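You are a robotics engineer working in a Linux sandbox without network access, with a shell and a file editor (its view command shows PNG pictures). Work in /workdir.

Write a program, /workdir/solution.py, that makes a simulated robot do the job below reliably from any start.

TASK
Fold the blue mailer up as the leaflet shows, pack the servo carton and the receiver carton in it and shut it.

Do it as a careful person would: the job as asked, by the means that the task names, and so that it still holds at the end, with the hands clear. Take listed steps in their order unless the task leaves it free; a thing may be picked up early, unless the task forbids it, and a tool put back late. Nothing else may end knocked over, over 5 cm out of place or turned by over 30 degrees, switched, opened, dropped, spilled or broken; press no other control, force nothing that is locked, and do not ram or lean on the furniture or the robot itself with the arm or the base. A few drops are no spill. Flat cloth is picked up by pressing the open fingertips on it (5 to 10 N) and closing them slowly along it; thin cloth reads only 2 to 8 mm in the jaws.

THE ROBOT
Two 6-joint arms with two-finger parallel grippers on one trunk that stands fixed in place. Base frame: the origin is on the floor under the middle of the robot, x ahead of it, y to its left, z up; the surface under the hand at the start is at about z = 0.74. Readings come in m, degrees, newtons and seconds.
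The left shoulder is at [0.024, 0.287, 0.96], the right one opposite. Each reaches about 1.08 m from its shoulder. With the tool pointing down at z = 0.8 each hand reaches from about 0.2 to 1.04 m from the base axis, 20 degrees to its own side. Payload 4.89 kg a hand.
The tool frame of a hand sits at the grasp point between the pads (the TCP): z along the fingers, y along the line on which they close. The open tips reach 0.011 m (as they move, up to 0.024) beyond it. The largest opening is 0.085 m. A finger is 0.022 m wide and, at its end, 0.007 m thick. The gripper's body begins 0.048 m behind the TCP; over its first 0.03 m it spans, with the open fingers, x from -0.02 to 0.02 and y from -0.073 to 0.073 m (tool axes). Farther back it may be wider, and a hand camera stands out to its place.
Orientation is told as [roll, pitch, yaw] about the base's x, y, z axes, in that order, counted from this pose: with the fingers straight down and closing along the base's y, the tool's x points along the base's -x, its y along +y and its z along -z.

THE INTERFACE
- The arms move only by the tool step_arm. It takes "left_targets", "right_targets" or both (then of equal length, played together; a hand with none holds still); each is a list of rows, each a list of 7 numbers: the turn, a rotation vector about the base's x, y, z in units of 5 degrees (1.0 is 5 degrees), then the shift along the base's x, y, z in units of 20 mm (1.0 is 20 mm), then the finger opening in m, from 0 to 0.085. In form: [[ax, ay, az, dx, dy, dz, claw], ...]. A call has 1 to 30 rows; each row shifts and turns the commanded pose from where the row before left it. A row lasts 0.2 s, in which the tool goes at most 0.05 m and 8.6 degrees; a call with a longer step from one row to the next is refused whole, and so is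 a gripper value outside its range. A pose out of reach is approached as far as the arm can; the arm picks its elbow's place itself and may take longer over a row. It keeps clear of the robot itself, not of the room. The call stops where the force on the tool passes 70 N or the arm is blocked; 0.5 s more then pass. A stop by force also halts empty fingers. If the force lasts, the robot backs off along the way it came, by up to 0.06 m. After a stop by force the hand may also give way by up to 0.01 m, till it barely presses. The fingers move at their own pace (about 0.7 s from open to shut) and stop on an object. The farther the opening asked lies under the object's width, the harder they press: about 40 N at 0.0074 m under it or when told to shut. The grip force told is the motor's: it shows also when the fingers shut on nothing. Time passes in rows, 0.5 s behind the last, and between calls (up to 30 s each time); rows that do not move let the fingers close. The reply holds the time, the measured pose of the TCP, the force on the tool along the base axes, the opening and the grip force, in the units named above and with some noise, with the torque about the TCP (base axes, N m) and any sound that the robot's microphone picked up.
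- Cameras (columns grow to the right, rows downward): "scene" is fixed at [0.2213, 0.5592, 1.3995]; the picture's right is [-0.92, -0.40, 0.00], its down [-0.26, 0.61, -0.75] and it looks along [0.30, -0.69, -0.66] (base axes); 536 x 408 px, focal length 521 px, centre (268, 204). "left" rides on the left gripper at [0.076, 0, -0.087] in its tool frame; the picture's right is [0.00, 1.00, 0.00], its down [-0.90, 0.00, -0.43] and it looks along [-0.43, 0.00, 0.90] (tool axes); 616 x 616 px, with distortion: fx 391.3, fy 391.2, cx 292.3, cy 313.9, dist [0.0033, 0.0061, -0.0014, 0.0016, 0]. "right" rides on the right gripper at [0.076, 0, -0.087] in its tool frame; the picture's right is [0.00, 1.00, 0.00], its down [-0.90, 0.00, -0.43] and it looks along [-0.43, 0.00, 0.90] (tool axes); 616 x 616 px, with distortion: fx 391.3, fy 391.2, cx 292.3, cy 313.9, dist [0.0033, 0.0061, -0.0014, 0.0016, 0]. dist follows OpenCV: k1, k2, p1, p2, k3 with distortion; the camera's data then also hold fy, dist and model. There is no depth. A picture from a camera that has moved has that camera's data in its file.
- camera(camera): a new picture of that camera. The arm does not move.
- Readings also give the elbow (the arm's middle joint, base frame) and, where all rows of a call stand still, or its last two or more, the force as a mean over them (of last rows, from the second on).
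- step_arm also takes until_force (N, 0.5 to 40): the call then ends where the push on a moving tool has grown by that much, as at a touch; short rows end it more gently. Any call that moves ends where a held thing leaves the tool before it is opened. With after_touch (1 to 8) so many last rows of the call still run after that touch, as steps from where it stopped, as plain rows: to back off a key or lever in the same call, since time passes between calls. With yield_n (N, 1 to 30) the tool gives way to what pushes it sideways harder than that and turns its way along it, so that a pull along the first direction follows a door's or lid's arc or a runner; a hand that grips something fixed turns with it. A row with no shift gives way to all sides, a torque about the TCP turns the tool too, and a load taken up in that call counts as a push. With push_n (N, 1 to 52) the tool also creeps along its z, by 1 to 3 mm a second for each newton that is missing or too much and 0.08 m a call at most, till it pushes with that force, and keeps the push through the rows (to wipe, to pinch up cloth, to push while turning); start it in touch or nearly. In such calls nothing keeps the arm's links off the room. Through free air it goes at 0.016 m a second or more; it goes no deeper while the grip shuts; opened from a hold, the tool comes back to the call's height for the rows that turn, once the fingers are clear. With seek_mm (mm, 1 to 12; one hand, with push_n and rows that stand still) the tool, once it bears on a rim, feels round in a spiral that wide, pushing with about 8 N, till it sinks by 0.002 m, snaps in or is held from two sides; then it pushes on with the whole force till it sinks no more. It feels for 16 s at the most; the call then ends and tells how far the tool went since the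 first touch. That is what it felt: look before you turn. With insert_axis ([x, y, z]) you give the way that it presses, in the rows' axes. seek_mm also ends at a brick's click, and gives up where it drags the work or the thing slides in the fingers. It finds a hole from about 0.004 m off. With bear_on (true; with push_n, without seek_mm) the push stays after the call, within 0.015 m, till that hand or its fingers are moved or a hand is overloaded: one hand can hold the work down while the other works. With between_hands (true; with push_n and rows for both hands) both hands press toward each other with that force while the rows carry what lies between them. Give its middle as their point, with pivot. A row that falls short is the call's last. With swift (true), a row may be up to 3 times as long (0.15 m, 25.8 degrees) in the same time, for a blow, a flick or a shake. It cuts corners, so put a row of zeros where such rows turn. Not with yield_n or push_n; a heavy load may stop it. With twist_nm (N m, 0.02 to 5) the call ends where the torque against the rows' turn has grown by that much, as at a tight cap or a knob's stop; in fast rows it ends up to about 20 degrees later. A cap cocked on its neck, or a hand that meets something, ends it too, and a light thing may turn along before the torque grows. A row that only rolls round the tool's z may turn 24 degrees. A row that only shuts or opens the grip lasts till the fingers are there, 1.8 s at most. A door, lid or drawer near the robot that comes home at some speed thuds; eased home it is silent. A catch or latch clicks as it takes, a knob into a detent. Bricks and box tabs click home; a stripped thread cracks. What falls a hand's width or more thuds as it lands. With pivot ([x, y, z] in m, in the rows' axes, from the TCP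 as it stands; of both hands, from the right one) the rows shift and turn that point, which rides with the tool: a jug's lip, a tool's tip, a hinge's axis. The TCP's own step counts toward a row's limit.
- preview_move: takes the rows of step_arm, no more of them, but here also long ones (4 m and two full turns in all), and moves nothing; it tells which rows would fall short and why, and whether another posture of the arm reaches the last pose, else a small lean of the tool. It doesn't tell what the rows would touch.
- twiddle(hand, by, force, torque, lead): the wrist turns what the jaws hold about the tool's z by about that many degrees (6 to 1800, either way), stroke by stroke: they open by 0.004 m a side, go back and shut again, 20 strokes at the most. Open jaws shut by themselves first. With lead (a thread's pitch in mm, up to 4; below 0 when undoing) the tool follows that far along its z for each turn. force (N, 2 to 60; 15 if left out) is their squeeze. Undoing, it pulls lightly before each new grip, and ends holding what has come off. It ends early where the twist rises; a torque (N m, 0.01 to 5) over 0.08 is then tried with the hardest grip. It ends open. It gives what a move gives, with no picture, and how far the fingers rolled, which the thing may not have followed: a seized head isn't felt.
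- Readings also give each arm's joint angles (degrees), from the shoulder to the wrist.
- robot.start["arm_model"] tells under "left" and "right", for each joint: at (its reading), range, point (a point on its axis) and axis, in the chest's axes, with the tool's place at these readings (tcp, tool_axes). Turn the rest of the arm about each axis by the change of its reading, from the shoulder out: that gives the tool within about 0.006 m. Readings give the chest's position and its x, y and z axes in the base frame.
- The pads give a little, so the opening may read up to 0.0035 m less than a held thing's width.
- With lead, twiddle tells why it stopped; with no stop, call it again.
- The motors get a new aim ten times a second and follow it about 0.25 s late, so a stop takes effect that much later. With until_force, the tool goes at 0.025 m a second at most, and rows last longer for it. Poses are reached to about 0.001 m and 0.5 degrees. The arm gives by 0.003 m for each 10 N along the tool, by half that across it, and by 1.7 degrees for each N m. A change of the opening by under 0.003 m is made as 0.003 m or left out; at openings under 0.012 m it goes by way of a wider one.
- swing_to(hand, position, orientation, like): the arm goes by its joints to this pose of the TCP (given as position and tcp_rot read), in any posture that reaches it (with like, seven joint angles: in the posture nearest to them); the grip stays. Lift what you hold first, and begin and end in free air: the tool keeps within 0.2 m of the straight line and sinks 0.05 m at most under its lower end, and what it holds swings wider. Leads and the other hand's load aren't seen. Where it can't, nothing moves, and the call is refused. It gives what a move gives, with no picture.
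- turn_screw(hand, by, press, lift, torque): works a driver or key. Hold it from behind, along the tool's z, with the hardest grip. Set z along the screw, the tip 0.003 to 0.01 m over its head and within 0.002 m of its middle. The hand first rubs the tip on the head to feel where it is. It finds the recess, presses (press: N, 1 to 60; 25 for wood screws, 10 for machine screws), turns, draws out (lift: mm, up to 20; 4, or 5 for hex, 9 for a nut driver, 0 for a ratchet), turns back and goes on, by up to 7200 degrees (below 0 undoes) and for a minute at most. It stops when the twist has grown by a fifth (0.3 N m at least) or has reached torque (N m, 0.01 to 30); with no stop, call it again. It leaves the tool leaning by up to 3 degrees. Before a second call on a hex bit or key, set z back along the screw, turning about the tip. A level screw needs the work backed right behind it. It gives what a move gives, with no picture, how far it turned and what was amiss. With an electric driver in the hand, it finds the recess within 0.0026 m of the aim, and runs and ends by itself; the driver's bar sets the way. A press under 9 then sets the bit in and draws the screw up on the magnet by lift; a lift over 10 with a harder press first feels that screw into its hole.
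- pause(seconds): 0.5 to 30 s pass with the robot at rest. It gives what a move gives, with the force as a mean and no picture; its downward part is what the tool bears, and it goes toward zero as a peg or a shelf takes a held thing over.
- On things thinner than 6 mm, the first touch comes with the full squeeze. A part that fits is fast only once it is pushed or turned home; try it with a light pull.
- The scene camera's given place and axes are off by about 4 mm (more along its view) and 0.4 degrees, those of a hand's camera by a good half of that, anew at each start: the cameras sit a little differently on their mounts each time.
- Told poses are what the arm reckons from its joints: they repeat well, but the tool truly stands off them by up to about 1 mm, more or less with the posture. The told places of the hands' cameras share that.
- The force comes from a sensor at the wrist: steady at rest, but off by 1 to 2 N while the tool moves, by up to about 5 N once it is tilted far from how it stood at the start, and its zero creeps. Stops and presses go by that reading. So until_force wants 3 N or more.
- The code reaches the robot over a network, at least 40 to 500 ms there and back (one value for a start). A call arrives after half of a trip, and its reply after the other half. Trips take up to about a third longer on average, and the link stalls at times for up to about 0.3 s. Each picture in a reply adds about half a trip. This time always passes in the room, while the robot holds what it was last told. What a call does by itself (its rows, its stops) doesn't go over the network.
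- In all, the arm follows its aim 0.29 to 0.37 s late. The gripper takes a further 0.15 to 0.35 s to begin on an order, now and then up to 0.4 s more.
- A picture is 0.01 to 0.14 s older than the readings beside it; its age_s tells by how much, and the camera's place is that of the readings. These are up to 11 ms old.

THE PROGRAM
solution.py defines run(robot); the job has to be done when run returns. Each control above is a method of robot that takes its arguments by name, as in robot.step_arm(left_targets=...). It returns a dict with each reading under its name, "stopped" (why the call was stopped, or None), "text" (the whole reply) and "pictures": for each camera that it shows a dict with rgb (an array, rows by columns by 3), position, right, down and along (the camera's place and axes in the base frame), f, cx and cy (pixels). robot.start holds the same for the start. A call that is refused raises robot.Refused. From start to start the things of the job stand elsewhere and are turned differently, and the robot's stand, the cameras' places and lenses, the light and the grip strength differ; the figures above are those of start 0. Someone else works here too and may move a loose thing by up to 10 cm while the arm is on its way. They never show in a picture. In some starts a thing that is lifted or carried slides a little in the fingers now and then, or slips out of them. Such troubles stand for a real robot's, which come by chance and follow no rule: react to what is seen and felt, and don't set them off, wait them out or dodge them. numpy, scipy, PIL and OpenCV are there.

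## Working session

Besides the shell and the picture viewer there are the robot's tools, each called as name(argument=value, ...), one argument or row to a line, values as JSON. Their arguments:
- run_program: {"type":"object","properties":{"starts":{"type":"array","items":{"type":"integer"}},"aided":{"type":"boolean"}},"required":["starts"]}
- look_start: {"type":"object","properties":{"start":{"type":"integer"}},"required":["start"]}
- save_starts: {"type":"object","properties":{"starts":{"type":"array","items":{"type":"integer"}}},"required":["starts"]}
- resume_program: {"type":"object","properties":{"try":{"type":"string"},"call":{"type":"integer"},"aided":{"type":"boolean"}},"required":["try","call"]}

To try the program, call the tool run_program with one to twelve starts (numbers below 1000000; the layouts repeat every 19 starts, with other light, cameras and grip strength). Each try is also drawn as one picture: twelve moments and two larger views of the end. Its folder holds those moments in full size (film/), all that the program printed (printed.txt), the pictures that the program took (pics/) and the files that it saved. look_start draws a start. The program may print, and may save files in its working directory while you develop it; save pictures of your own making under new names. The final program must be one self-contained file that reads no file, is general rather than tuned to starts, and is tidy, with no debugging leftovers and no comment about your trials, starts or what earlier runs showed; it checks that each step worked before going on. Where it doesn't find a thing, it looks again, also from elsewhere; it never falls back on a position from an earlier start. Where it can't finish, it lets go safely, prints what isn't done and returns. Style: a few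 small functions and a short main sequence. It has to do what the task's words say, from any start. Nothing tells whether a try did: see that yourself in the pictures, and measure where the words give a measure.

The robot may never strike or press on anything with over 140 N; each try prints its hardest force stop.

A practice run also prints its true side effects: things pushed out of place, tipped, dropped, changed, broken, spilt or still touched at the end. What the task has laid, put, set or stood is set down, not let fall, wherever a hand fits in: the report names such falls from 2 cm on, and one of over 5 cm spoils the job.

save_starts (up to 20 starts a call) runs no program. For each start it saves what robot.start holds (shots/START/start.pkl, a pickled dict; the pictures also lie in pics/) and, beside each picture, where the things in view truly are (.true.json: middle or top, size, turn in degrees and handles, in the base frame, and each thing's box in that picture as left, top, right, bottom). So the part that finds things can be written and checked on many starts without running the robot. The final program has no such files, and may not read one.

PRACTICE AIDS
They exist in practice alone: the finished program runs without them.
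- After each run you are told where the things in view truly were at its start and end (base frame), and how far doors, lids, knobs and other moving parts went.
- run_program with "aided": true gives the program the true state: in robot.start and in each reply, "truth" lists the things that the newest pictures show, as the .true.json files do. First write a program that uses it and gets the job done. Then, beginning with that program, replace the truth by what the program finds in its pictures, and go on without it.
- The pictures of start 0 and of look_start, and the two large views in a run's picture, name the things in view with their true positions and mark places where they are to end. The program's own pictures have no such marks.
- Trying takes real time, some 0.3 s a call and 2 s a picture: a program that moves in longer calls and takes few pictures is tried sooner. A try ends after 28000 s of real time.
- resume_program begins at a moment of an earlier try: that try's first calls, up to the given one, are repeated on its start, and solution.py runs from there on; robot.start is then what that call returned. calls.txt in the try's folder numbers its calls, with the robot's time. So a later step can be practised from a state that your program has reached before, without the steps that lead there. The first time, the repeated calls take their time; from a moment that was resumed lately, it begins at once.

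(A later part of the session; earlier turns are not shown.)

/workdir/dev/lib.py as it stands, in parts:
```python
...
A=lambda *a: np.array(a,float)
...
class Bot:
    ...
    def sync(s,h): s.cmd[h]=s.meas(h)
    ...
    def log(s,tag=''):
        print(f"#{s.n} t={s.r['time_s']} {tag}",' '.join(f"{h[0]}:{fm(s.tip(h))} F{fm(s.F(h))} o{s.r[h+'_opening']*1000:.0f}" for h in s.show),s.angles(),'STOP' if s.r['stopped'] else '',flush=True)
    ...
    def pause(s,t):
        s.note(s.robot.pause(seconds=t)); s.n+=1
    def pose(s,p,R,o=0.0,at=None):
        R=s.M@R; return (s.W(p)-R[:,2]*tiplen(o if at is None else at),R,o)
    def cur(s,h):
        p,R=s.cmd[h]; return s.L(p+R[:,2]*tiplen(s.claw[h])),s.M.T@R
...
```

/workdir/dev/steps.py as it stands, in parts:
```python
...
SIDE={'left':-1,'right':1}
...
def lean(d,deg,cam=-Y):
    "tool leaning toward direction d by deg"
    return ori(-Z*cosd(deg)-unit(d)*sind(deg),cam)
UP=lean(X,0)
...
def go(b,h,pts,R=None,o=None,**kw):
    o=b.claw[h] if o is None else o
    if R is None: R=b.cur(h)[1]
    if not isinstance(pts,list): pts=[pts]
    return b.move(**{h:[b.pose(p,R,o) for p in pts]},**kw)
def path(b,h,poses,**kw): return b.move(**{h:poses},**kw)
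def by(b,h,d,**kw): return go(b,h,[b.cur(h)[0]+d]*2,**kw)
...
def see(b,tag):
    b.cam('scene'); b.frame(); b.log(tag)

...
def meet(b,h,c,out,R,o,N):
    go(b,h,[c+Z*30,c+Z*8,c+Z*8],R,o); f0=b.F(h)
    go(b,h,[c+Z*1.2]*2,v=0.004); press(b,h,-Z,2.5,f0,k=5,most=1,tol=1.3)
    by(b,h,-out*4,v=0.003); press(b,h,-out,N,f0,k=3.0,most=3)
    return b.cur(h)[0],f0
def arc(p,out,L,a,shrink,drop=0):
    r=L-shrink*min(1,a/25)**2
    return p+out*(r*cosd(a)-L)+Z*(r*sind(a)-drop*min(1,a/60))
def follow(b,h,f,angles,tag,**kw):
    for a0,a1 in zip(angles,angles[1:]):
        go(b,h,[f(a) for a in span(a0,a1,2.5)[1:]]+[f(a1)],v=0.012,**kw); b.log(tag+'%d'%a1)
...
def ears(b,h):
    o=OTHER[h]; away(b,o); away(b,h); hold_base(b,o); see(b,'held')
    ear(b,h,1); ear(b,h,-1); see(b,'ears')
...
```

```bash
cd /workdir; ls; ls runs | tail -5; cat solution.py; cat dev/lib.py
```

```text
dev
pics
runs
shots
solution.py
start0
024_start1
025_start1
026_start1
027_start1
028_start1
import sys; sys.path.insert(0,'/workdir/dev')
from steps import *
def run(robot):
    b=Bot(robot); b.verbose=False; b.show=('right',); see(b,'start')
    tip_up(b); back_wall(b); front_wall(b); ears(b,'right')
import numpy as np, time, pickle, os
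from scipy.spatial.transform import Rotation as Rot
import builtins
def print(*a,**k):
    with open('log.txt','a') as f: builtins.print(*a,file=f)
np.set_printoptions(suppress=True)
R0=np.diag([-1.,1,-1])
A=lambda *a: np.array(a,float)
def unit(v): v=np.asarray(v,float); return v/np.linalg.norm(v)
def rot(rpy): return Rot.from_euler('xyz',rpy,degrees=True).as_matrix()@R0
def rv(axis,deg): return Rot.from_rotvec(unit(axis)*deg,degrees=True).as_matrix()
def ori(z,x):
    z=unit(z); x=unit(np.asarray(x,float)-z*np.dot(x,z)); return np.stack([x,np.cross(z,x),z],1)
def tiplen(o):
    # reach of the tips beyond the TCP at opening o
    y=0.037-(0.085-o)/2
    return 0.011+np.sqrt(0.0575**2-y*y)-0.044
SHORT={'front wall':'F','back wall':'B','lid':'lid','tuck flap':'tuck'}
for s in ('left','right'):
    for k,v in {'front ear':'fe','back ear':'be','outer wall':'out','wall top':'top','inner wall':'in','lid wing':'wing'}.items(): SHORT[s+' '+k]=s[0].upper()+v
fm=lambda v:'('+','.join(f'{x:.1f}' for x in v)+')'
class Bot:
    show=('left','right')
    def __init__(s,robot):
        s.robot=robot; s.r=robot.start; s.cmd={}; s.claw={}; s.T={}; s.n=0
        for h in ('left','right'): s.sync(h); s.claw[h]=min(0.085,s.r[h+'_opening'])
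        s.o=A(0,0,0); s.M=np.eye(3); s.note(s.r); s.verbose=True
    def sync(s,h): s.cmd[h]=s.meas(h)
    def meas(s,h): return np.array(s.r[h+'_position']),rot(s.r[h+'_tcp_rot'])
    def note(s,r):
        s.r={**s.r,**r}; s.fresh=set()
        t=r.get('truth') or []
        if isinstance(t,dict): t=t['things']
        for x in t: s.T[x['name']]=x; s.fresh.add(x['name'])
    def frame(s):
        m=s.T['blue mailer']; s.o=A(*m['centre'][:2],0.74); s.M=rv((0,0,1),m['yaw'])
    def W(s,p): return s.o+s.M@np.asarray(p,float)/1000
    def L(s,p): return s.M.T@(np.asarray(p)-s.o)*1000
    def tip(s,h):
        p,R=s.meas(h); return s.L(p+R[:,2]*tiplen(s.r[h+'_opening']))
    def F(s,h): return s.M.T@np.array(s.r[h+'_ft_force'])
    def angles(s):
        m=s.T['blue mailer']
        return ' '.join(f"{v}={s.T['blue mailer '+k]['now']:.0f}" for k,v in SHORT.items() if 'blue mailer '+k in s.fresh and abs(s.T['blue mailer '+k]['now'])>1.4)+' |M%.0f,%.0f,%.0f y%.0f t%.0f'%(*s.L(m['centre']),m['yaw'],m['tilt'])
    def log(s,tag=''):
        print(f"#{s.n} t={s.r['time_s']} {tag}",' '.join(f"{h[0]}:{fm(s.tip(h))} F{fm(s.F(h))} o{s.r[h+'_opening']*1000:.0f}" for h in s.show),s.angles(),'STOP' if s.r['stopped'] else '',flush=True)
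    def cam(s,c):
        r=s.robot.camera(camera=c); s.n+=1; s.note(r); return r['pictures'][c]
    def pause(s,t):
        s.note(s.robot.pause(seconds=t)); s.n+=1
    def pose(s,p,R,o=0.0,at=None):
        R=s.M@R; return (s.W(p)-R[:,2]*tiplen(o if at is None else at),R,o)
    def cur(s,h):
        p,R=s.cmd[h]; return s.L(p+R[:,2]*tiplen(s.claw[h])),s.M.T@R
    def move(s,left=None,right=None,v=0.03,w=7,tag='',**kw):
        paths={h:(p if isinstance(p,list) else [p]) for h,p in (('left',left),('right',right)) if p is not None}
        N=max(map(len,paths.values())); rows={h:[] for h in paths}; cur={h:s.cmd[h] for h in paths}; trail={h:[] for h in paths}
        for i in range(N):
            seg={}
            for h,P in paths.items():
                p,R,o=P[min(i,len(P)-1)]
                seg[h]=(p-cur[h][0],Rot.from_matrix(R@cur[h][1].T).as_rotvec(degrees=True),o); cur[h]=(p,R)
            n=max(1,int(np.ceil(max(max(np.linalg.norm(d)/v,np.linalg.norm(a)/w) for d,a,o in seg.values()))))
            for h,(d,a,o) in seg.items(): rows[h]+=[[*(a/5/n),*(d/0.02/n),float(o)]]*n
        n=len(next(iter(rows.values())))
        for i in range(0,n,30):
            r=s.robot.step_arm(**{h+'_targets':[[float(x) for x in q] for q in R[i:i+30]] for h,R in rows.items()},**kw); s.n+=1; s.note(r)
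            extra=[l for l in r['text'].split('\n') if not any(l.startswith(k) for k in ('time_s','left_','right_','chest')) and 'joints allow' not in l]
            extra=[e[:230] for e in extra if 'changed by as much' not in e and 'stops so far' not in e]
            if extra: print('   >>',extra)
            short='out of reach' in r['text']
            if r['stopped'] or short: break
        for h in paths:
            s.claw[h]=rows[h][-1][6]
            if r['stopped'] or short or 'push_n' in kw or 'yield_n' in kw: s.sync(h)
            else: s.cmd[h]=cur[h]
        if s.verbose: s.log(tag)
        return r
```

```bash
cd /workdir; cat dev/steps.py
```

```text
from lib import *
X,Y,Z=np.eye(3)
sind=lambda a:np.sin(np.radians(a)); cosd=lambda a:np.cos(np.radians(a))
SIDE={'left':-1,'right':1}
OTHER={'left':'right','right':'left'}
def lean(d,deg,cam=-Y):
    "tool leaning toward direction d by deg"
    return ori(-Z*cosd(deg)-unit(d)*sind(deg),cam)
UP=lean(X,0)
def span(a,b,step=6): return np.linspace(a,b,int(np.ceil(abs(b-a)/step))+1)
def go(b,h,pts,R=None,o=None,**kw):
    o=b.claw[h] if o is None else o
    if R is None: R=b.cur(h)[1]
    if not isinstance(pts,list): pts=[pts]
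    return b.move(**{h:[b.pose(p,R,o) for p in pts]},**kw)
def path(b,h,poses,**kw): return b.move(**{h:poses},**kw)
def by(b,h,d,**kw): return go(b,h,[b.cur(h)[0]+d]*2,**kw)
def jaws(b,h,o): p,R=b.cmd[h]; return b.move(**{h:[(p,R,o)]*2})
def away(b,h,z=150):
    p,R=b.cur(h); path(b,h,[b.pose(A(p[0],p[1],max(p[2],z)),R,b.claw[h]),b.pose(A(SIDE[h]*300,-20,max(z,220)),UP,b.claw[h])],v=0.04)
def press(b,h,d,N,f0,k=4.0,most=6,tol=None):
    for i in range(10):
        e=N+(b.F(h)-f0)@d
        if abs(e)<(tol or max(0.7,0.1*N)): return True
        by(b,h,d*np.clip(e/k,-most,most))
def hold(b,h,p,deg=45,N=35,cam=-Y):
    R=lean(SIDE[h]*X,deg,cam); p=A(*p,0)
    go(b,h,[p+A(0,0,110),p+A(0,0,14),p+A(0,0,14)],R,0); f0=b.F(h)
    go(b,h,[p+A(0,0,-3)]*2,v=0.005); press(b,h,-Z,N,f0,k=2.6,most=10)
def pry(b,h,hinge,out,L,upto,cam,N,shrink=0,step=100):
    o=0.085; R=lean(out,3,cam); c=A(*hinge,0)+out*(L+4-42.5)
    go(b,h,[c+Z*30,c+Z*8,c+Z*8],R,o); f0=b.F(h)
    go(b,h,[c+Z*1.2]*2,v=0.004); press(b,h,-Z,2.5,f0,k=5,most=1,tol=1.3)
    by(b,h,-out*4,v=0.003); press(b,h,-out,N,f0,k=3.0,most=3); p=b.cur(h)[0]
    def at(a):
        r=L-shrink*min(1,a/25)**2
        return p+out*(r*cosd(a)-L)+Z*r*sind(a)
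    s=span(0,upto,step)
    for a0,a in zip(s,s[1:]):
        go(b,h,[at(q) for q in span(a0,a,2)[1:]]+[at(a)],v=0.01); b.log('pry%d'%a)
        if (b.F(h)-f0)@out<1: return False
    return True
def reach(R,n,depth=6):
    "how far the shut fingers reach from their tip's middle along n"
    return max(n@R@A(x,y*w,-z) for x in (-11,11) for y in (-1,1) for w,z in ((6.5,0),(12.5,6),(12.5,depth)))
def grip(b,a,r,x=25,o=0.0):
    d=A(0,-cosd(a),sind(a)); return b.pose(A(x,-56.5,1.5)+r*d,ori(-d,X),o,at=0)
def see(b,tag):
    b.cam('scene'); b.frame(); b.log(tag)

def front_handle(b):
    h='right'; away(b,h); hold(b,'left',(-10,0)); see(b,'held')
    go(b,h,A(35,-80,120),lean(-Y,3,X))
    pry(b,h,(35,-56.5),-Y,62.5,25,X,13); by(b,h,-Y*15,v=0.005)
    pry(b,h,(35,-56.5),-Y,62.5,60,X,10)
    go(b,h,A(35,-30,58),lean(X,0,X)); by(b,h,-Z*26,v=0.008); b.frame()
    path(b,h,[grip(b,90,33,35)]*4,v=0.008); away(b,'left'); see(b,'grasped')
def carry(b,goal,yaw):
    h='right'; p,R=b.cmd[h]; Q=rv(Z,yaw-b.T['blue mailer']['yaw'])
    path(b,h,[(A(*goal,0.74)+Q@(p-b.o),Q@R,0)],v=0.015); b.frame()
    path(b,h,[grip(b,a,33,35) for a in span(90,60)]); jaws(b,h,0.05); by(b,h,Z*60); see(b,'carried')

def hold_base(b,h): hold(b,h,(SIDE[h]*20,-12),30,cam=SIDE[h]*X)
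def meet(b,h,c,out,R,o,N):
    go(b,h,[c+Z*30,c+Z*8,c+Z*8],R,o); f0=b.F(h)
    go(b,h,[c+Z*1.2]*2,v=0.004); press(b,h,-Z,2.5,f0,k=5,most=1,tol=1.3)
    by(b,h,-out*4,v=0.003); press(b,h,-out,N,f0,k=3.0,most=3)
    return b.cur(h)[0],f0
def arc(p,out,L,a,shrink,drop=0):
    r=L-shrink*min(1,a/25)**2
    return p+out*(r*cosd(a)-L)+Z*(r*sind(a)-drop*min(1,a/60))
def follow(b,h,f,angles,tag,**kw):
    for a0,a1 in zip(angles,angles[1:]):
        go(b,h,[f(a) for a in span(a0,a1,2.5)[1:]]+[f(a1)],v=0.012,**kw); b.log(tag+'%d'%a1)
def back_wall(b):
    h='right'; hold(b,'left',(-140,-20)); see(b,'held')
    R=lean(Y,3,X); go(b,h,A(10,250,150),R,0.085)
    p,f0=meet(b,h,A(10,286+4-42.5,0),Y,R,0.085,6)
    follow(b,h,lambda a:arc(p,Y,229.5,a,12),(0,8,16,25),'pry'); b.pause(2)
    by(b,h,Y*15,v=0.005); go(b,h,A(10,300,130),UP,0); b.log('let go')
    go(b,h,A(10,302,60))
    p,f0=meet(b,h,A(10,286+4+11,0),Y,UP,0,5); b.log('met')
    f=lambda a:arc(p,Y,229.5,a,12,20)
    follow(b,h,f,(0,12,25,45,70,105),'swing')
    for r,a in ((130,138),(95,150)):
        go(b,h,A(10,56.5+r*cosd(a)+11,1.5+r*sind(a)+2),v=0.012); b.log('down')
    b.pause(6); go(b,h,[f(a) for a in span(105,70)],v=0.02); by(b,h,Z*70); see(b,'back wall')
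def front_wall(b):
    h='right'
    def f(a):
        d=A(0,-cosd(a),sind(a)); n=A(0,sind(a),cosd(a))
        c=A(-25,-56.5,1.5)-1.5*n+(62.5*d-Z*14 if a<90 else 48.5*d)
        return c-Y*11
    go(b,h,[A(0,-60,290),A(-25,-130,130),f(40)],UP,0)
    follow(b,h,f,(40,120,145),"front"); b.pause(6); go(b,h,[f(a) for a in span(145,60)],v=0.012); by(b,h,Z*80); see(b,'front wall')
def ear(b,h,sy,over=155):
    s=SIDE[h]
    def f(a):
        d=A(s*cosd(a),-sy*sind(a),0); n=A(-s*sind(a),-sy*cosd(a),0)
        tilt=np.interp(a,(0,155),(10,-20 if sy>0 else 0))*sy
        R=ori(-(s*X*sind(50)+Z*cosd(50)+Y*np.tan(np.radians(tilt))),-Y)
        c=A(s*95,sy*56.5,np.interp(a,(90,155),(20,14)))+34*d
        return b.pose(c-n*(1.5+reach(R,n)),R,0)
    p,R,o=f(-25); path(b,h,[(p+A(0,0,0.1)+b.M@X*s*0.08,R,0),(p+b.M@X*s*0.04,R,0),(p,R,0)])
    for a0,a1 in ((-25,45),(45,100),(100,over)): path(b,h,[f(a) for a in span(a0,a1,8)]+[f(a1)],v=0.012); b.log('ear%d'%a1)
    b.pause(6); path(b,h,[f(a) for a in span(over,65,8)],v=0.012); by(b,h,s*X*50+Z*60); b.log('ear done')
def ears(b,h):
    o=OTHER[h]; away(b,o); away(b,h); hold_base(b,o); see(b,'held')
    ear(b,h,1); ear(b,h,-1); see(b,'ears')
def press_at(b,h,p,R,N=35):
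    p=A(*p,0); go(b,h,[p+A(0,0,110),p+A(0,0,14),p+A(0,0,14)],R,0); f0=b.F(h)
    go(b,h,[p+A(0,0,-3)]*2,v=0.005); press(b,h,-Z,N,f0,k=2.6,most=10)
def carry(b,goal,yaw):
    h='right'; p,R=b.cmd[h]; Q=rv(Z,yaw-b.T['blue mailer']['yaw'])
    path(b,h,[(A(*goal,0.74)+Q@(p-b.o),Q@R,0)],v=0.015); b.frame()
def tip_up(b):
    h='right'; press_at(b,'left',(-55,95),lean(A(-0.8,0.6,0),45,A(0.8,-0.6,0))); see(b,'held')
    def f(a,lean_):
        c=A(35,56.5-113*cosd(a),1.5+113*sind(a)); d=A(0,sind(lean_),cosd(lean_))
        return b.pose(c+33*d,ori(-d,X),0)
    g=lambda a:f(a,max(0,a-60))
    for a0,a1 in ((0,30),(30,60),(60,88)): path(b,h,[g(a) for a in span(a0,a1,4)]+[g(a1)],v=0.012); b.log('tip%d'%a1)
    b.pause(5); path(b,h,[g(a) for a in span(88,50,4)],v=0.012)
    by(b,'left',A(-20,15,25)); go(b,'left',A(-300,120,150)); away(b,'left'); b.log('off')
    path(b,h,[g(a) for a in span(50,0,4)],v=0.012); see(b,'down')
    p,R=b.cmd[h]; path(b,h,[(p+A(0.07,0,0),R,0)],v=0.015); b.frame()
    path(b,h,[grip(b,a,33,35) for a in span(90,60)]); jaws(b,h,0.05); by(b,h,Z*60); see(b,'free')
def back_wall(b):
    h='right'; hold(b,'left',(-140,-20)); see(b,'held')
    def f(a):
        d=A(0,cosd(a),sind(a)); inset=np.interp(a,(40,90,165),(32,23,18)); L=228
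        return A(10,56.5,1.5)+(L*d-Z*inset if a<90 else (L-inset)*d)+Y*11+1.5*A(0,sind(a),-cosd(a))
    go(b,h,[A(150,-50,290),A(150,260,240),f(40)+A(0,15,50),f(40)],UP,0)
    follow(b,h,f,(40,65,90,120,140,153),'back'); b.pause(6); b.log()
    go(b,h,[f(a) for a in span(153,72,4)],v=0.02); by(b,h,Z*70); see(b,'back wall')
```

```bash
cd /workdir; ls runs/028_start1 runs/028_start1/film runs/028_start1/pics; cat runs/028_start1/log.txt; cat dev/last.sh; cat dev/mont.py; cat dev/rect.py
```

```text
runs/028_start1:
calls.txt
film
film.png
log.txt
pics
printed.txt
solution.py

runs/028_start1/film:
00_0s.png
01_20s.png
02_50s.png
03_62s.png
04_78s.png
05_92s.png
06_107s.png
07_131s.png
08_156s.png
09_184s.png
10_223s.png
11_238s.png

runs/028_start1/pics:
039_scene.json
039_scene.png
044_scene.json
044_scene.png
058_scene.json
058_scene.png
064_scene.json
064_scene.png
069_scene.json
069_scene.png
084_scene.json
084_scene.png
094_scene.json
094_scene.png
101_scene.json
101_scene.png
120_scene.json
120_scene.png
#1 t=56.2 start r:(35.2,-57.7,34.1) F(0.5,0.8,0.6) o3 F=88 |M0,0,3 y-90 t1 
#5 t=63.6 held r:(35.2,-57.9,34.5) F(-0.7,1.9,0.9) o3 F=88 |M0,0,3 y-90 t1 
#6 t=66.7 tip30 r:(35.3,-41.6,89.7) F(0.3,2.0,-3.9) o3 F=59 B=30 |M0,7,31 y-90 t30 
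#7 t=69.5 tip60 r:(35.3,-0.4,131.4) F(1.2,1.9,-8.3) o3 F=30 B=59 |M0,28,52 y-90 t60 
#8 t=72.2 tip88 r:(35.8,67.2,142.8) F(2.0,-2.5,-7.8) o3 F=31 B=86 lid=2 |M1,55,59 y-89 t87 
#13 t=88.2 off r:(34.7,-16.7,122.1) F(0.1,0.4,-0.3) o3 F=40 B=48 |M-1,19,48 y-90 t50 
#15 t=91.8 down r:(35.6,-57.0,35.0) F(0.1,-0.4,1.8) o3 F=89 B=41 |M0,0,3 y-90 t1 
#20 t=100.3 free r:(35.5,-74.7,92.9) F(0.6,0.7,0.0) o50 F=50 B=41 |M0,0,1 y-89 t0 
#24 t=106.9 held r:(34.6,-75.2,93.1) F(0.4,0.6,-0.1) o50 F=50 B=41 Ltop=2 |M0,0,2 y-89 t0 
#27 t=119.6 back65 r:(10.0,164.9,181.0) F(0.4,0.3,0.0) o0 F=50 B=63 lid=3 Ltop=2 |M0,0,2 y-89 t0 
#28 t=122.6 back90 r:(10.2,69.3,206.9) F(0.5,0.8,-0.1) o0 F=50 B=86 lid=6 Ltop=2 |M0,0,2 y-89 t0 
#29 t=126.1 back120 r:(10.0,-34.7,181.8) F(-0.2,0.8,0.6) o0 F=50 B=115 lid=7 Ltop=2 |M0,0,2 y-89 t0 
#30 t=128.7 back140 r:(9.9,-91.1,137.2) F(-0.4,0.7,0.9) o0 F=50 B=134 lid=7 Ltop=2 |M0,0,2 y-89 t0 
#31 t=131.0 back153 r:(10.4,-118.1,98.5) F(0.1,1.0,1.1) o0 F=50 B=138 lid=20 tuck=3 Lbe=-5 Ltop=2 |M0,0,2 y-89 t0 
#32 t=137.7  r:(10.4,-118.1,98.6) F(-0.3,0.9,0.9) o0 F=50 B=138 lid=19 tuck=3 Lbe=-6 Ltop=2 |M0,0,2 y-89 t0 
#35 t=144.6 back wall r:(10.5,139.6,262.1) F(0.3,-0.2,-0.7) o0 F=50 B=81 lid=8 tuck=2 Ltop=2 |M0,0,2 y-89 t0 
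#38 t=157.3 front120 r:(-23.7,-44.4,44.9) F(1.0,-3.4,1.1) o0 F=119 B=81 lid=8 tuck=2 Ltop=2 |M-1,0,2 y-89 t0 
#39 t=160.3 front145 r:(-23.8,-29.6,33.5) F(1.1,-7.3,6.5) o0 F=140 B=81 lid=8 Lfe=-7 Ltop=2 Rfe=-6 |M-1,1,2 y-89 t0 
#43 t=172.7 front wall r:(-22.3,-100.2,121.4) F(0.2,-0.2,-0.4) o0 F=83 B=81 lid=8 tuck=2 Ltop=2 |M0,0,2 y-89 t0 
#49 t=187.7 held r:(301.4,-20.5,221.5) F(-0.1,-0.3,-0.2) o0 F=83 B=80 lid=8 |M0,0,1 y-89 t0 
#51 t=196.4 ear45 r:(128.6,40.9,20.2) F(0.7,2.3,-1.2) o0 F=83 B=90 lid=8 Rbe=42 |M0,0,1 y-89 t0 
#52 t=199.0 ear100 r:(96.8,21.9,20.4) F(0.7,2.1,-1.9) o0 F=83 B=88 lid=8 Rbe=94 |M0,1,1 y-89 t0 
#53 t=201.7 ear155 r:(70.5,31.6,15.2) F(1.5,1.6,-1.1) o0 F=83 B=79 lid=8 Rbe=145 |M0,1,1 y-89 t0 
#56 t=213.4 ear done r:(169.7,30.1,80.8) F(-0.6,1.4,-2.3) o0 F=82 B=76 lid=8 Rbe=85 |M0,1,1 y-89 t0 
#58 t=220.4 ear45 r:(128.9,-41.4,21.9) F(1.1,0.5,-1.5) o0 F=82 B=76 lid=8 Rfe=43 Rbe=85 |M0,1,1 y-89 t0 
#59 t=223.0 ear100 r:(99.5,-21.7,20.3) F(1.3,0.6,-1.8) o0 F=82 B=76 lid=8 Rfe=90 Rbe=85 |M0,1,1 y-89 t0 
#60 t=225.7 ear155 r:(72.2,-30.3,15.5) F(0.6,2.2,-1.7) o0 F=79 B=76 lid=8 Rfe=148 Rbe=85 |M0,1,1 y-89 t0 
#63 t=237.4 ear done r:(170.0,-29.7,81.8) F(-0.2,1.4,-2.1) o0 F=78 B=76 lid=8 Rfe=87 Rbe=85 |M0,1,1 y-89 t0 
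#64 t=237.4 ears r:(170.0,-30.7,81.8) F(-0.2,1.4,-2.1) o0 F=78 B=76 lid=8 Rfe=87 Rbe=85 |M0,0,1 y-89 t0 
#!/bin/bash
ls -d /workdir/runs/* | tail -${1:-1} | head -1
import cv2,sys,numpy as np,glob,os
def mont(files,out,cols=3,size=None,flip=False,label=True):
    ims=[]
    for f in files:
        im=cv2.imread(f)
        if flip and 'scene' not in f: im=np.ascontiguousarray(im[::-1,::-1])
        if size:
            s=size/max(im.shape[:2]); im=cv2.resize(im,None,fx=s,fy=s,interpolation=cv2.INTER_AREA if s<1 else cv2.INTER_CUBIC)
        if label: cv2.putText(im,os.path.basename(f)[:-4],(4,16),0,0.55,(0,0,255),2)
        ims.append(im)
    H=max(i.shape[0] for i in ims);W=max(i.shape[1] for i in ims)
    rows=(len(ims)+cols-1)//cols
    M=np.zeros((H*rows,W*cols,3),np.uint8)
    for k,im in enumerate(ims): M[k//cols*H:k//cols*H+im.shape[0],k%cols*W:k%cols*W+im.shape[1]]=im
    cv2.imwrite(out,M)
if __name__=='__main__':
    mont(sys.argv[5:],sys.argv[1],int(sys.argv[2]),int(sys.argv[3]) or None,int(sys.argv[4]))
import cv2,json,numpy as np
def load(f):
    c=json.load(open(f+'.json')); c['rgb']=cv2.imread(f+'.png')[:,:,::-1].copy(); return c
def project(c,P):
    d=np.asarray(P,float)-np.array(c['position'])
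    z=d@np.array(c['along']); x=d@np.array(c['right'])/z; y=d@np.array(c['down'])/z
    if 'dist' in c:
        k1,k2,p1,p2,k3=c['dist']; r=x*x+y*y; g=1+k1*r+k2*r*r+k3*r**3
        x,y=x*g+2*p1*x*y+p2*(r+2*x*x),y*g+p1*(r+2*y*y)+2*p2*x*y
    return np.stack([c['f']*x+c['cx'],c.get('fy',c['f'])*y+c['cy']],-1)
def rectify(c,o,yaw,z,xr,yr,res):
    a=np.radians(yaw); ex=np.array([np.cos(a),np.sin(a),0]); ey=np.array([-np.sin(a),np.cos(a),0])
    X,Y=np.meshgrid(np.arange(xr[0],xr[1],res),np.arange(yr[1],yr[0],-res))
    P=np.array([o[0],o[1],z])+X[...,None]*ex+Y[...,None]*ey
    uv=project(c,P).astype(np.float32)
    return cv2.remap(c['rgb'],uv[...,0],uv[...,1],cv2.INTER_CUBIC)
if __name__=='__main__':
    c=load('runs/002_start3/pics/022_right')
    im=rectify(c,[0.494,0.077],134,0.743,(-0.25,0.25),(-0.14,0.31),1/3000)[:,:,::-1].copy()
    im=np.clip(im*1.5,0,255).astype(np.uint8)
    for x in range(-240,250,20):
        cv2.putText(im,str(x),(int((x+250)*3)-12,12),0,0.4,(0,0,0),1)
        for y in range(-140,310,20): cv2.circle(im,(int((x+250)*3),int((310-y)*3)),1,(0,0,255),-1)
    for y in range(-140,310,20): cv2.putText(im,str(y),(0,int((310-y)*3)+4),0,0.4,(0,0,0),1)
    cv2.imwrite('dev/m.png',im)
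```

View /workdir/start0/pics/000_scene.png

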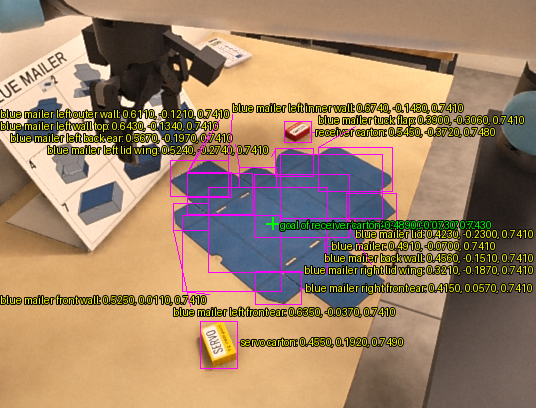

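View /workdir/runs/028_start1/film/11_238s.png

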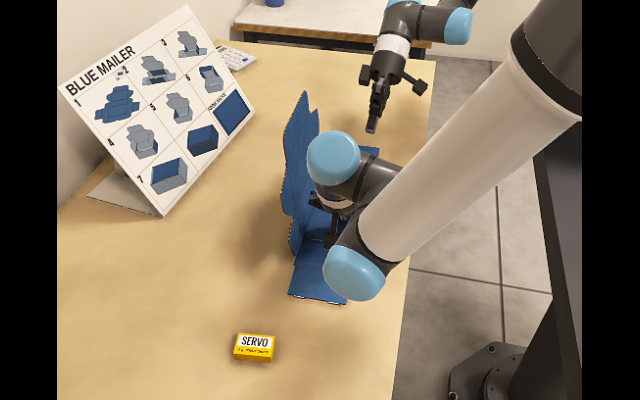

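```bash
cd /workdir; cat >> dev/steps.py <<'E'
def side_pry(b,h,N=7,shrink=8,upto=(0,8,16,25,35)):
    out=SIDE[h]*X; R=lean(out,3,-Y); c=out*(228+4-42.5)
    go(b,h,c+Z*120,R,0.085)
    p,f0=meet(b,h,c,out,R,0.085,N); b.log('met')
    follow(b,h,lambda a:arc(p,out,129.8,a,shrink),upto,'pry'); b.pause(2)
    by(b,h,out*25,v=0.008); by(b,h,Z*40); b.log('let go')
E
cat > solution.py <<'E'
import sys; sys.path.insert(0,'/workdir/dev')
from steps import *
def run(robot):
    b=Bot(robot); b.verbose=False; b.show=('left',); see(b,'start')
    ears(b,'left'); side_pry(b,'left'); see(b,'end')
E
```

```text
(no output)
```

resume_program(
  try="028_start1",
  call=93,
  aided=true,
)

```text
start 1: the program ran to its end; ended at 332 s after 42 calls; force stops 0; side effects: spares box is still touched; picture: runs/029_start1/film.png
truly, at the start (base frame, m): blue mailer middle [0.58, -0.047, 0.741], turned -93.0 degrees; servo carton middle [0.626, 0.366, 0.749], turned -173.0 degrees; blue mailer inside top [0.584, -0.047, 0.743], turned -93.0 degrees; receiver carton middle [0.716, -0.247, 0.748], turned 23.0 degrees; blue mailer right inner wall middle [0.568, -0.245, 0.741], turned to 0.0 degrees (shut 90.0, open 0.0); blue mailer right wall top middle [0.57, -0.211, 0.741], turned to 0.0 degrees (shut 90.0, open 0.0); blue mailer right outer wall middle [0.572, -0.176, 0.741], turned to -0.0 degrees (shut 90.0, open 0.0); blue mailer right back ear middle [0.66, -0.172, 0.741], turned to 0.0 degrees (shut 90.0, open 0.0); blue mailer right front ear middle [0.487, -0.161, 0.741], turned to -0.0 degrees (shut 90.0, open 0.0); blue mailer left inner wall middle [0.592, 0.152, 0.741], turned to 0.0 degrees (shut 90.0, open 0.0); blue mailer right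 lid wing middle [0.748, -0.167, 0.741], turned to 0.0 degrees (shut 90.0, open 0.0); blue mailer left wall top middle [0.59, 0.118, 0.741], turned to 0.0 degrees (shut 90.0, open 0.0); blue mailer back wall middle [0.668, -0.052, 0.741], turned to -0.0 degrees (shut 90.0, open 0.0); blue mailer left outer wall middle [0.588, 0.083, 0.741], turned to -0.0 degrees (shut 90.0, open 0.0); blue mailer front wall middle [0.493, -0.041, 0.741], turned to 0.0 degrees (shut 90.0, open 0.0); blue mailer left front ear middle [0.501, 0.078, 0.741], turned to -0.0 degrees (shut 90.0, open 0.0)
truly, at the end (base frame, m): blue mailer middle [0.568, 0.02, 0.741], turned -95.0 degrees; servo carton middle [0.626, 0.366, 0.749], turned -173.0 degrees; blue mailer inside top [0.572, 0.019, 0.743], turned -95.0 degrees; blue mailer front wall middle [0.501, 0.026, 0.771], turned to 70.8 degrees (shut 90.0, open 0.0); blue mailer right front ear middle [0.516, -0.072, 0.778], turned to 86.7 degrees (shut 90.0, open 0.0); blue mailer right back ear middle [0.6, -0.081, 0.778], turned to 84.9 degrees (shut 90.0, open 0.0); blue mailer back wall middle [0.633, 0.013, 0.772], turned to 73.1 degrees (shut 90.0, open 0.0); blue mailer right outer wall middle [0.555, -0.11, 0.742], turned to 0.2 degrees (shut 90.0, open 0.0); blue mailer left inner wall middle [0.587, 0.216, 0.752], turned to 18.7 degrees (shut 90.0, open 0.0); blue mailer left lid wing middle [0.661, 0.121, 0.856], turned to 0.9 degrees (shut 90.0, open 0.0); blue mailer left wall top middle [0.584, 0.184, 0.742], turned to -0.2 degrees (shut 90.0, open 0.0); blue mailer left back ear middle [0.619, 0.115, 0.777], turned to 77.7 degrees (shut 90.0, open 0.0); blue mailer left outer wall middle [0.58, 0.149, 0.742], turned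 to 0.2 degrees (shut 90.0, open 0.0); blue mailer left front ear middle [0.533, 0.113, 0.778], turned to 102.4 degrees (shut 90.0, open 0.0); blue mailer lid middle [0.651, 0.012, 0.856], turned to 7.6 degrees (shut 90.0, open 0.0); blue mailer tuck flap middle [0.664, 0.01, 0.938], turned to 1.3 degrees (shut 90.0, open 0.0)
truly, parts that move: blue mailer right inner wall turns from 90 (shut) to 0 (open) degrees: 0 at the start, 0 to 0 on the way, -0 at the end; blue mailer right wall top turns from 90 (shut) to 0 (open) degrees: 0 at the start, 0 to 0 on the way, 0 at the end; blue mailer right outer wall turns from 90 (shut) to 0 (open) degrees: -0 at the start, -0 to 0.3 on the way, 0.2 at the end; blue mailer right back ear turns from 90 (shut) to 0 (open) degrees: 0 at the start, -1.2 to 144.6 on the way, 84.9 at the end; blue mailer right front ear turns from 90 (shut) to 0 (open) degrees: -0 at the start, -9.7 to 148.1 on the way, 86.7 at the end; blue mailer left inner wall turns from 90 (shut) to 0 (open) degrees: 0 at the start, 0 to 41.1 on the way, 18.7 at the end; blue mailer right lid wing turns from 90 (shut) to 0 (open) degrees: 0 at the start, 0 to 0.1 on the way, 0.1 at the end; blue mailer left wall top turns from 90 (shut) to 0 (open) degrees: 0 at the start, -0.2 to 13.7 on the way, -0.2 at the end
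```

```bash
cd /workdir; d=$(sh dev/last.sh); echo $d; cat $d/log.txt; tail -2 $d/calls.txt
```

```text
/workdir/runs/029_start1
#1 t=237.6 start l:(-20.3,-11.6,8.0) F(1.3,-4.5,34.7) o0 F=78 B=76 lid=8 Rfe=87 |M0,0,1 y-89 t0 
#7 t=253.3 held l:(-300.4,-22.1,206.1) F(-0.0,-0.5,-0.3) o0 F=78 B=76 lid=8 Rfe=87 |M0,0,1 y-89 t0 
#9 t=261.1 ear45 l:(-129.6,40.8,7.5) F(-1.6,3.3,2.8) o0 F=78 B=76 lid=8 Lbe=43 Rfe=87 |M0,0,1 y-89 t0 
#10 t=263.8 ear100 l:(-98.1,20.9,7.8) F(-4.8,0.9,7.3) o0 F=78 B=76 lid=8 Lbe=92 Rfe=87 |M0,0,1 y-89 t0 
#11 t=266.4 ear155 l:(-74.5,28.3,8.7) F(-13.3,-7.3,23.6) o0 F=78 B=73 lid=8 Lbe=132 Rfe=87 |M1,1,1 y-89 t0 
#14 t=278.2 ear done l:(-168.7,28.7,65.7) F(0.1,-0.4,0.4) o0 F=78 B=73 lid=8 Lbe=78 Rfe=87 |M1,2,1 y-89 t0 
#16 t=284.2 ear45 l:(-130.2,-43.5,6.3) F(-6.5,-8.3,3.6) o0 F=78 B=73 lid=8 Lfe=14 Lbe=78 Rfe=87 |M3,8,1 y-94 t0 
#17 t=286.9 ear100 l:(-100.4,-22.8,7.4) F(-9.2,-3.2,9.0) o0 F=80 B=73 lid=8 Lfe=83 Lbe=78 Rfe=87 |M4,9,1 y-95 t0 
#18 t=289.5 ear155 l:(-75.4,-25.5,7.3) F(-12.8,8.6,20.7) o0 F=71 B=73 lid=8 Lfe=172 Lbe=78 Rfe=87 |M4,9,1 y-95 t0 
#21 t=301.3 ear done l:(-168.0,-30.9,65.4) F(-0.1,-0.1,0.4) o0 F=71 B=73 lid=8 Lfe=102 Lbe=78 Rfe=87 |M3,8,1 y-95 t0 
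#22 t=301.3 ears l:(-166.1,-56.6,65.4) F(-0.1,-0.1,0.4) o0 F=71 B=73 lid=8 Lfe=102 Lbe=78 Rfe=87 Rbe=85 |M0,0,1 y-95 t0 
#34 t=318.4 met l:(-189.2,-1.1,1.5) F(-13.1,-6.7,23.5) o86 F=71 B=73 lid=8 Lfe=102 Lbe=78 Rfe=87 Rbe=85 |M-1,-0,1 y-95 t0 
#35 t=320.3 pry8 l:(-185.8,-1.0,10.1) F(-8.7,0.9,-0.3) o86 F=71 B=73 lid=8 Lfe=102 Lbe=78 Ltop=2 Lin=2 Rfe=87 Rbe=85 |M-1,-0,1 y-95 t0 
#36 t=322.1 pry16 l:(-180.5,-0.8,28.4) F(-12.2,-1.0,2.3) o86 F=71 B=73 lid=8 Lfe=102 Lbe=78 Ltop=12 Lin=13 Rfe=87 Rbe=85 |M-1,-0,1 y-95 t0 
#37 t=323.9 pry25 l:(-168.3,-1.2,46.2) F(-9.0,-0.2,4.7) o86 F=71 B=73 lid=8 Lfe=102 Lbe=78 Ltop=14 Lin=32 Rfe=87 Rbe=85 |M-1,-0,1 y-95 t0 
#38 t=325.8 pry35 l:(-155.9,-1.2,62.9) F(-3.2,-1.5,0.0) o85 F=71 B=73 lid=8 Lfe=102 Lbe=78 Lout=6 Ltop=14 Lin=40 Rfe=87 Rbe=85 |M-1,-0,1 y-95 t0 
#41 t=331.8 let go l:(-179.8,-1.6,102.5) F(-0.7,0.2,-1.3) o85 F=71 B=73 lid=8 Lfe=102 Lbe=78 Lin=19 Rfe=87 Rbe=85 |M-1,-0,1 y-95 t0 
#42 t=331.8 end l:(-178.8,-1.6,102.5) F(-0.7,0.2,-1.3) o85 F=71 B=73 lid=8 Lfe=102 Lbe=78 Lin=19 Rfe=87 |M0,0,1 y-95 t0 
134 331.8 s step_arm
135 332.0 s camera
```

```bash
cd /workdir; cat >> dev/steps.py <<'E'
def away(b,h,z=150):
    p,R=b.cur(h); e=b.pose(A(SIDE[h]*300,-20,max(z,220)),UP,b.claw[h])
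    path(b,h,[b.pose(A(p[0],p[1],max(p[2],z)),R,b.claw[h]),e,e,e],v=0.04); b.sync(h)
E
```

```text
(no output)
```

resume_program(
  try="028_start1",
  call=93,
  aided=true,
)

```text
start 1: the program ran to its end; ended at 328 s after 35 calls; force stops 0; side effects: spares box is still touched; picture: runs/030_start1/film.png
truly, at the start (base frame, m): blue mailer middle [0.58, -0.047, 0.741], turned -93.0 degrees; servo carton middle [0.626, 0.366, 0.749], turned -173.0 degrees; blue mailer inside top [0.584, -0.047, 0.743], turned -93.0 degrees; receiver carton middle [0.716, -0.247, 0.748], turned 23.0 degrees; blue mailer right inner wall middle [0.568, -0.245, 0.741], turned to 0.0 degrees (shut 90.0, open 0.0); blue mailer right wall top middle [0.57, -0.211, 0.741], turned to 0.0 degrees (shut 90.0, open 0.0); blue mailer right outer wall middle [0.572, -0.176, 0.741], turned to -0.0 degrees (shut 90.0, open 0.0); blue mailer right back ear middle [0.66, -0.172, 0.741], turned to 0.0 degrees (shut 90.0, open 0.0); blue mailer right front ear middle [0.487, -0.161, 0.741], turned to -0.0 degrees (shut 90.0, open 0.0); blue mailer left inner wall middle [0.592, 0.152, 0.741], turned to 0.0 degrees (shut 90.0, open 0.0); blue mailer right lid wing middle [0.748, -0.167, 0.741], turned to 0.0 degrees (shut 90.0, open 0.0); blue mailer left wall top middle [0.59, 0.118, 0.741], turned to 0.0 degrees (shut 90.0, open 0.0); blue mailer back wall middle [0.668, -0.052, 0.741], turned to -0.0 degrees (shut 90.0, open 0.0); blue mailer left outer wall middle [0.588, 0.083, 0.741], turned to -0.0 degrees (shut 90.0, open 0.0); blue mailer front wall middle [0.493, -0.041, 0.741], turned to 0.0 degrees (shut 90.0, open 0.0); blue mailer left front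 ear middle [0.501, 0.078, 0.741], turned to -0.0 degrees (shut 90.0, open 0.0)
truly, at the end (base frame, m): blue mailer middle [0.562, 0.022, 0.741], turned -89.0 degrees; servo carton middle [0.626, 0.366, 0.749], turned -173.0 degrees; blue mailer inside top [0.566, 0.023, 0.743], turned -89.0 degrees; blue mailer front wall middle [0.499, 0.021, 0.772], turned to 78.2 degrees (shut 90.0, open 0.0); blue mailer right front ear middle [0.525, -0.075, 0.776], turned to 86.8 degrees (shut 90.0, open 0.0); blue mailer back wall middle [0.626, 0.024, 0.772], turned to 75.9 degrees (shut 90.0, open 0.0); blue mailer right back ear middle [0.603, -0.074, 0.777], turned to 85.0 degrees (shut 90.0, open 0.0); blue mailer right outer wall middle [0.564, -0.108, 0.742], turned to 0.1 degrees (shut 90.0, open 0.0); blue mailer left lid wing middle [0.637, 0.134, 0.858], turned to 0.9 degrees (shut 90.0, open 0.0); blue mailer left inner wall middle [0.558, 0.22, 0.751], turned to 2.3 degrees (shut 90.0, open 0.0); blue mailer left wall top middle [0.558, 0.187, 0.742], turned to 12.0 degrees (shut 90.0, open 0.0); blue mailer left back ear middle [0.599, 0.12, 0.777], turned to 85.5 degrees (shut 90.0, open 0.0); blue mailer left front ear middle [0.521, 0.117, 0.776], turned to 89.4 degrees (shut 90.0, open 0.0); blue mailer lid middle [0.639, 0.024, 0.857], turned to 7.9 degrees (shut 90.0, open 0.0); blue mailer left outer wall middle [0.559, 0.152, 0.742], turned to 0.2 degrees (shut 90.0, open 0.0); blue mailer right lid wing middle [0.642, -0.086, 0.858], turned to 0.1 degrees (shut 90.0, open 0.0)
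truly, parts that move: blue mailer right inner wall turns from 90 (shut) to 0 (open) degrees: 0 at the start, 0 to 0 on the way, -0 at the end; blue mailer right wall top turns from 90 (shut) to 0 (open) degrees: 0 at the start, 0 to 0 on the way, -0 at the end; blue mailer right outer wall turns from 90 (shut) to 0 (open) degrees: -0 at the start, -0 to 0.1 on the way, 0.1 at the end; blue mailer right back ear turns from 90 (shut) to 0 (open) degrees: 0 at the start, 0 to 85.1 on the way, 85 at the end; blue mailer right front ear turns from 90 (shut) to 0 (open) degrees: -0 at the start, -0 to 86.9 on the way, 86.8 at the end; blue mailer left inner wall turns from 90 (shut) to 0 (open) degrees: 0 at the start, 0 to 15.5 on the way, 2.3 at the end; blue mailer right lid wing turns from 90 (shut) to 0 (open) degrees: 0 at the start, 0 to 0.1 on the way, 0.1 at the end; blue mailer left wall top turns from 90 (shut) to 0 (open) degrees: 0 at the start, 0 to 30.9 on the way, 12 at the end
```

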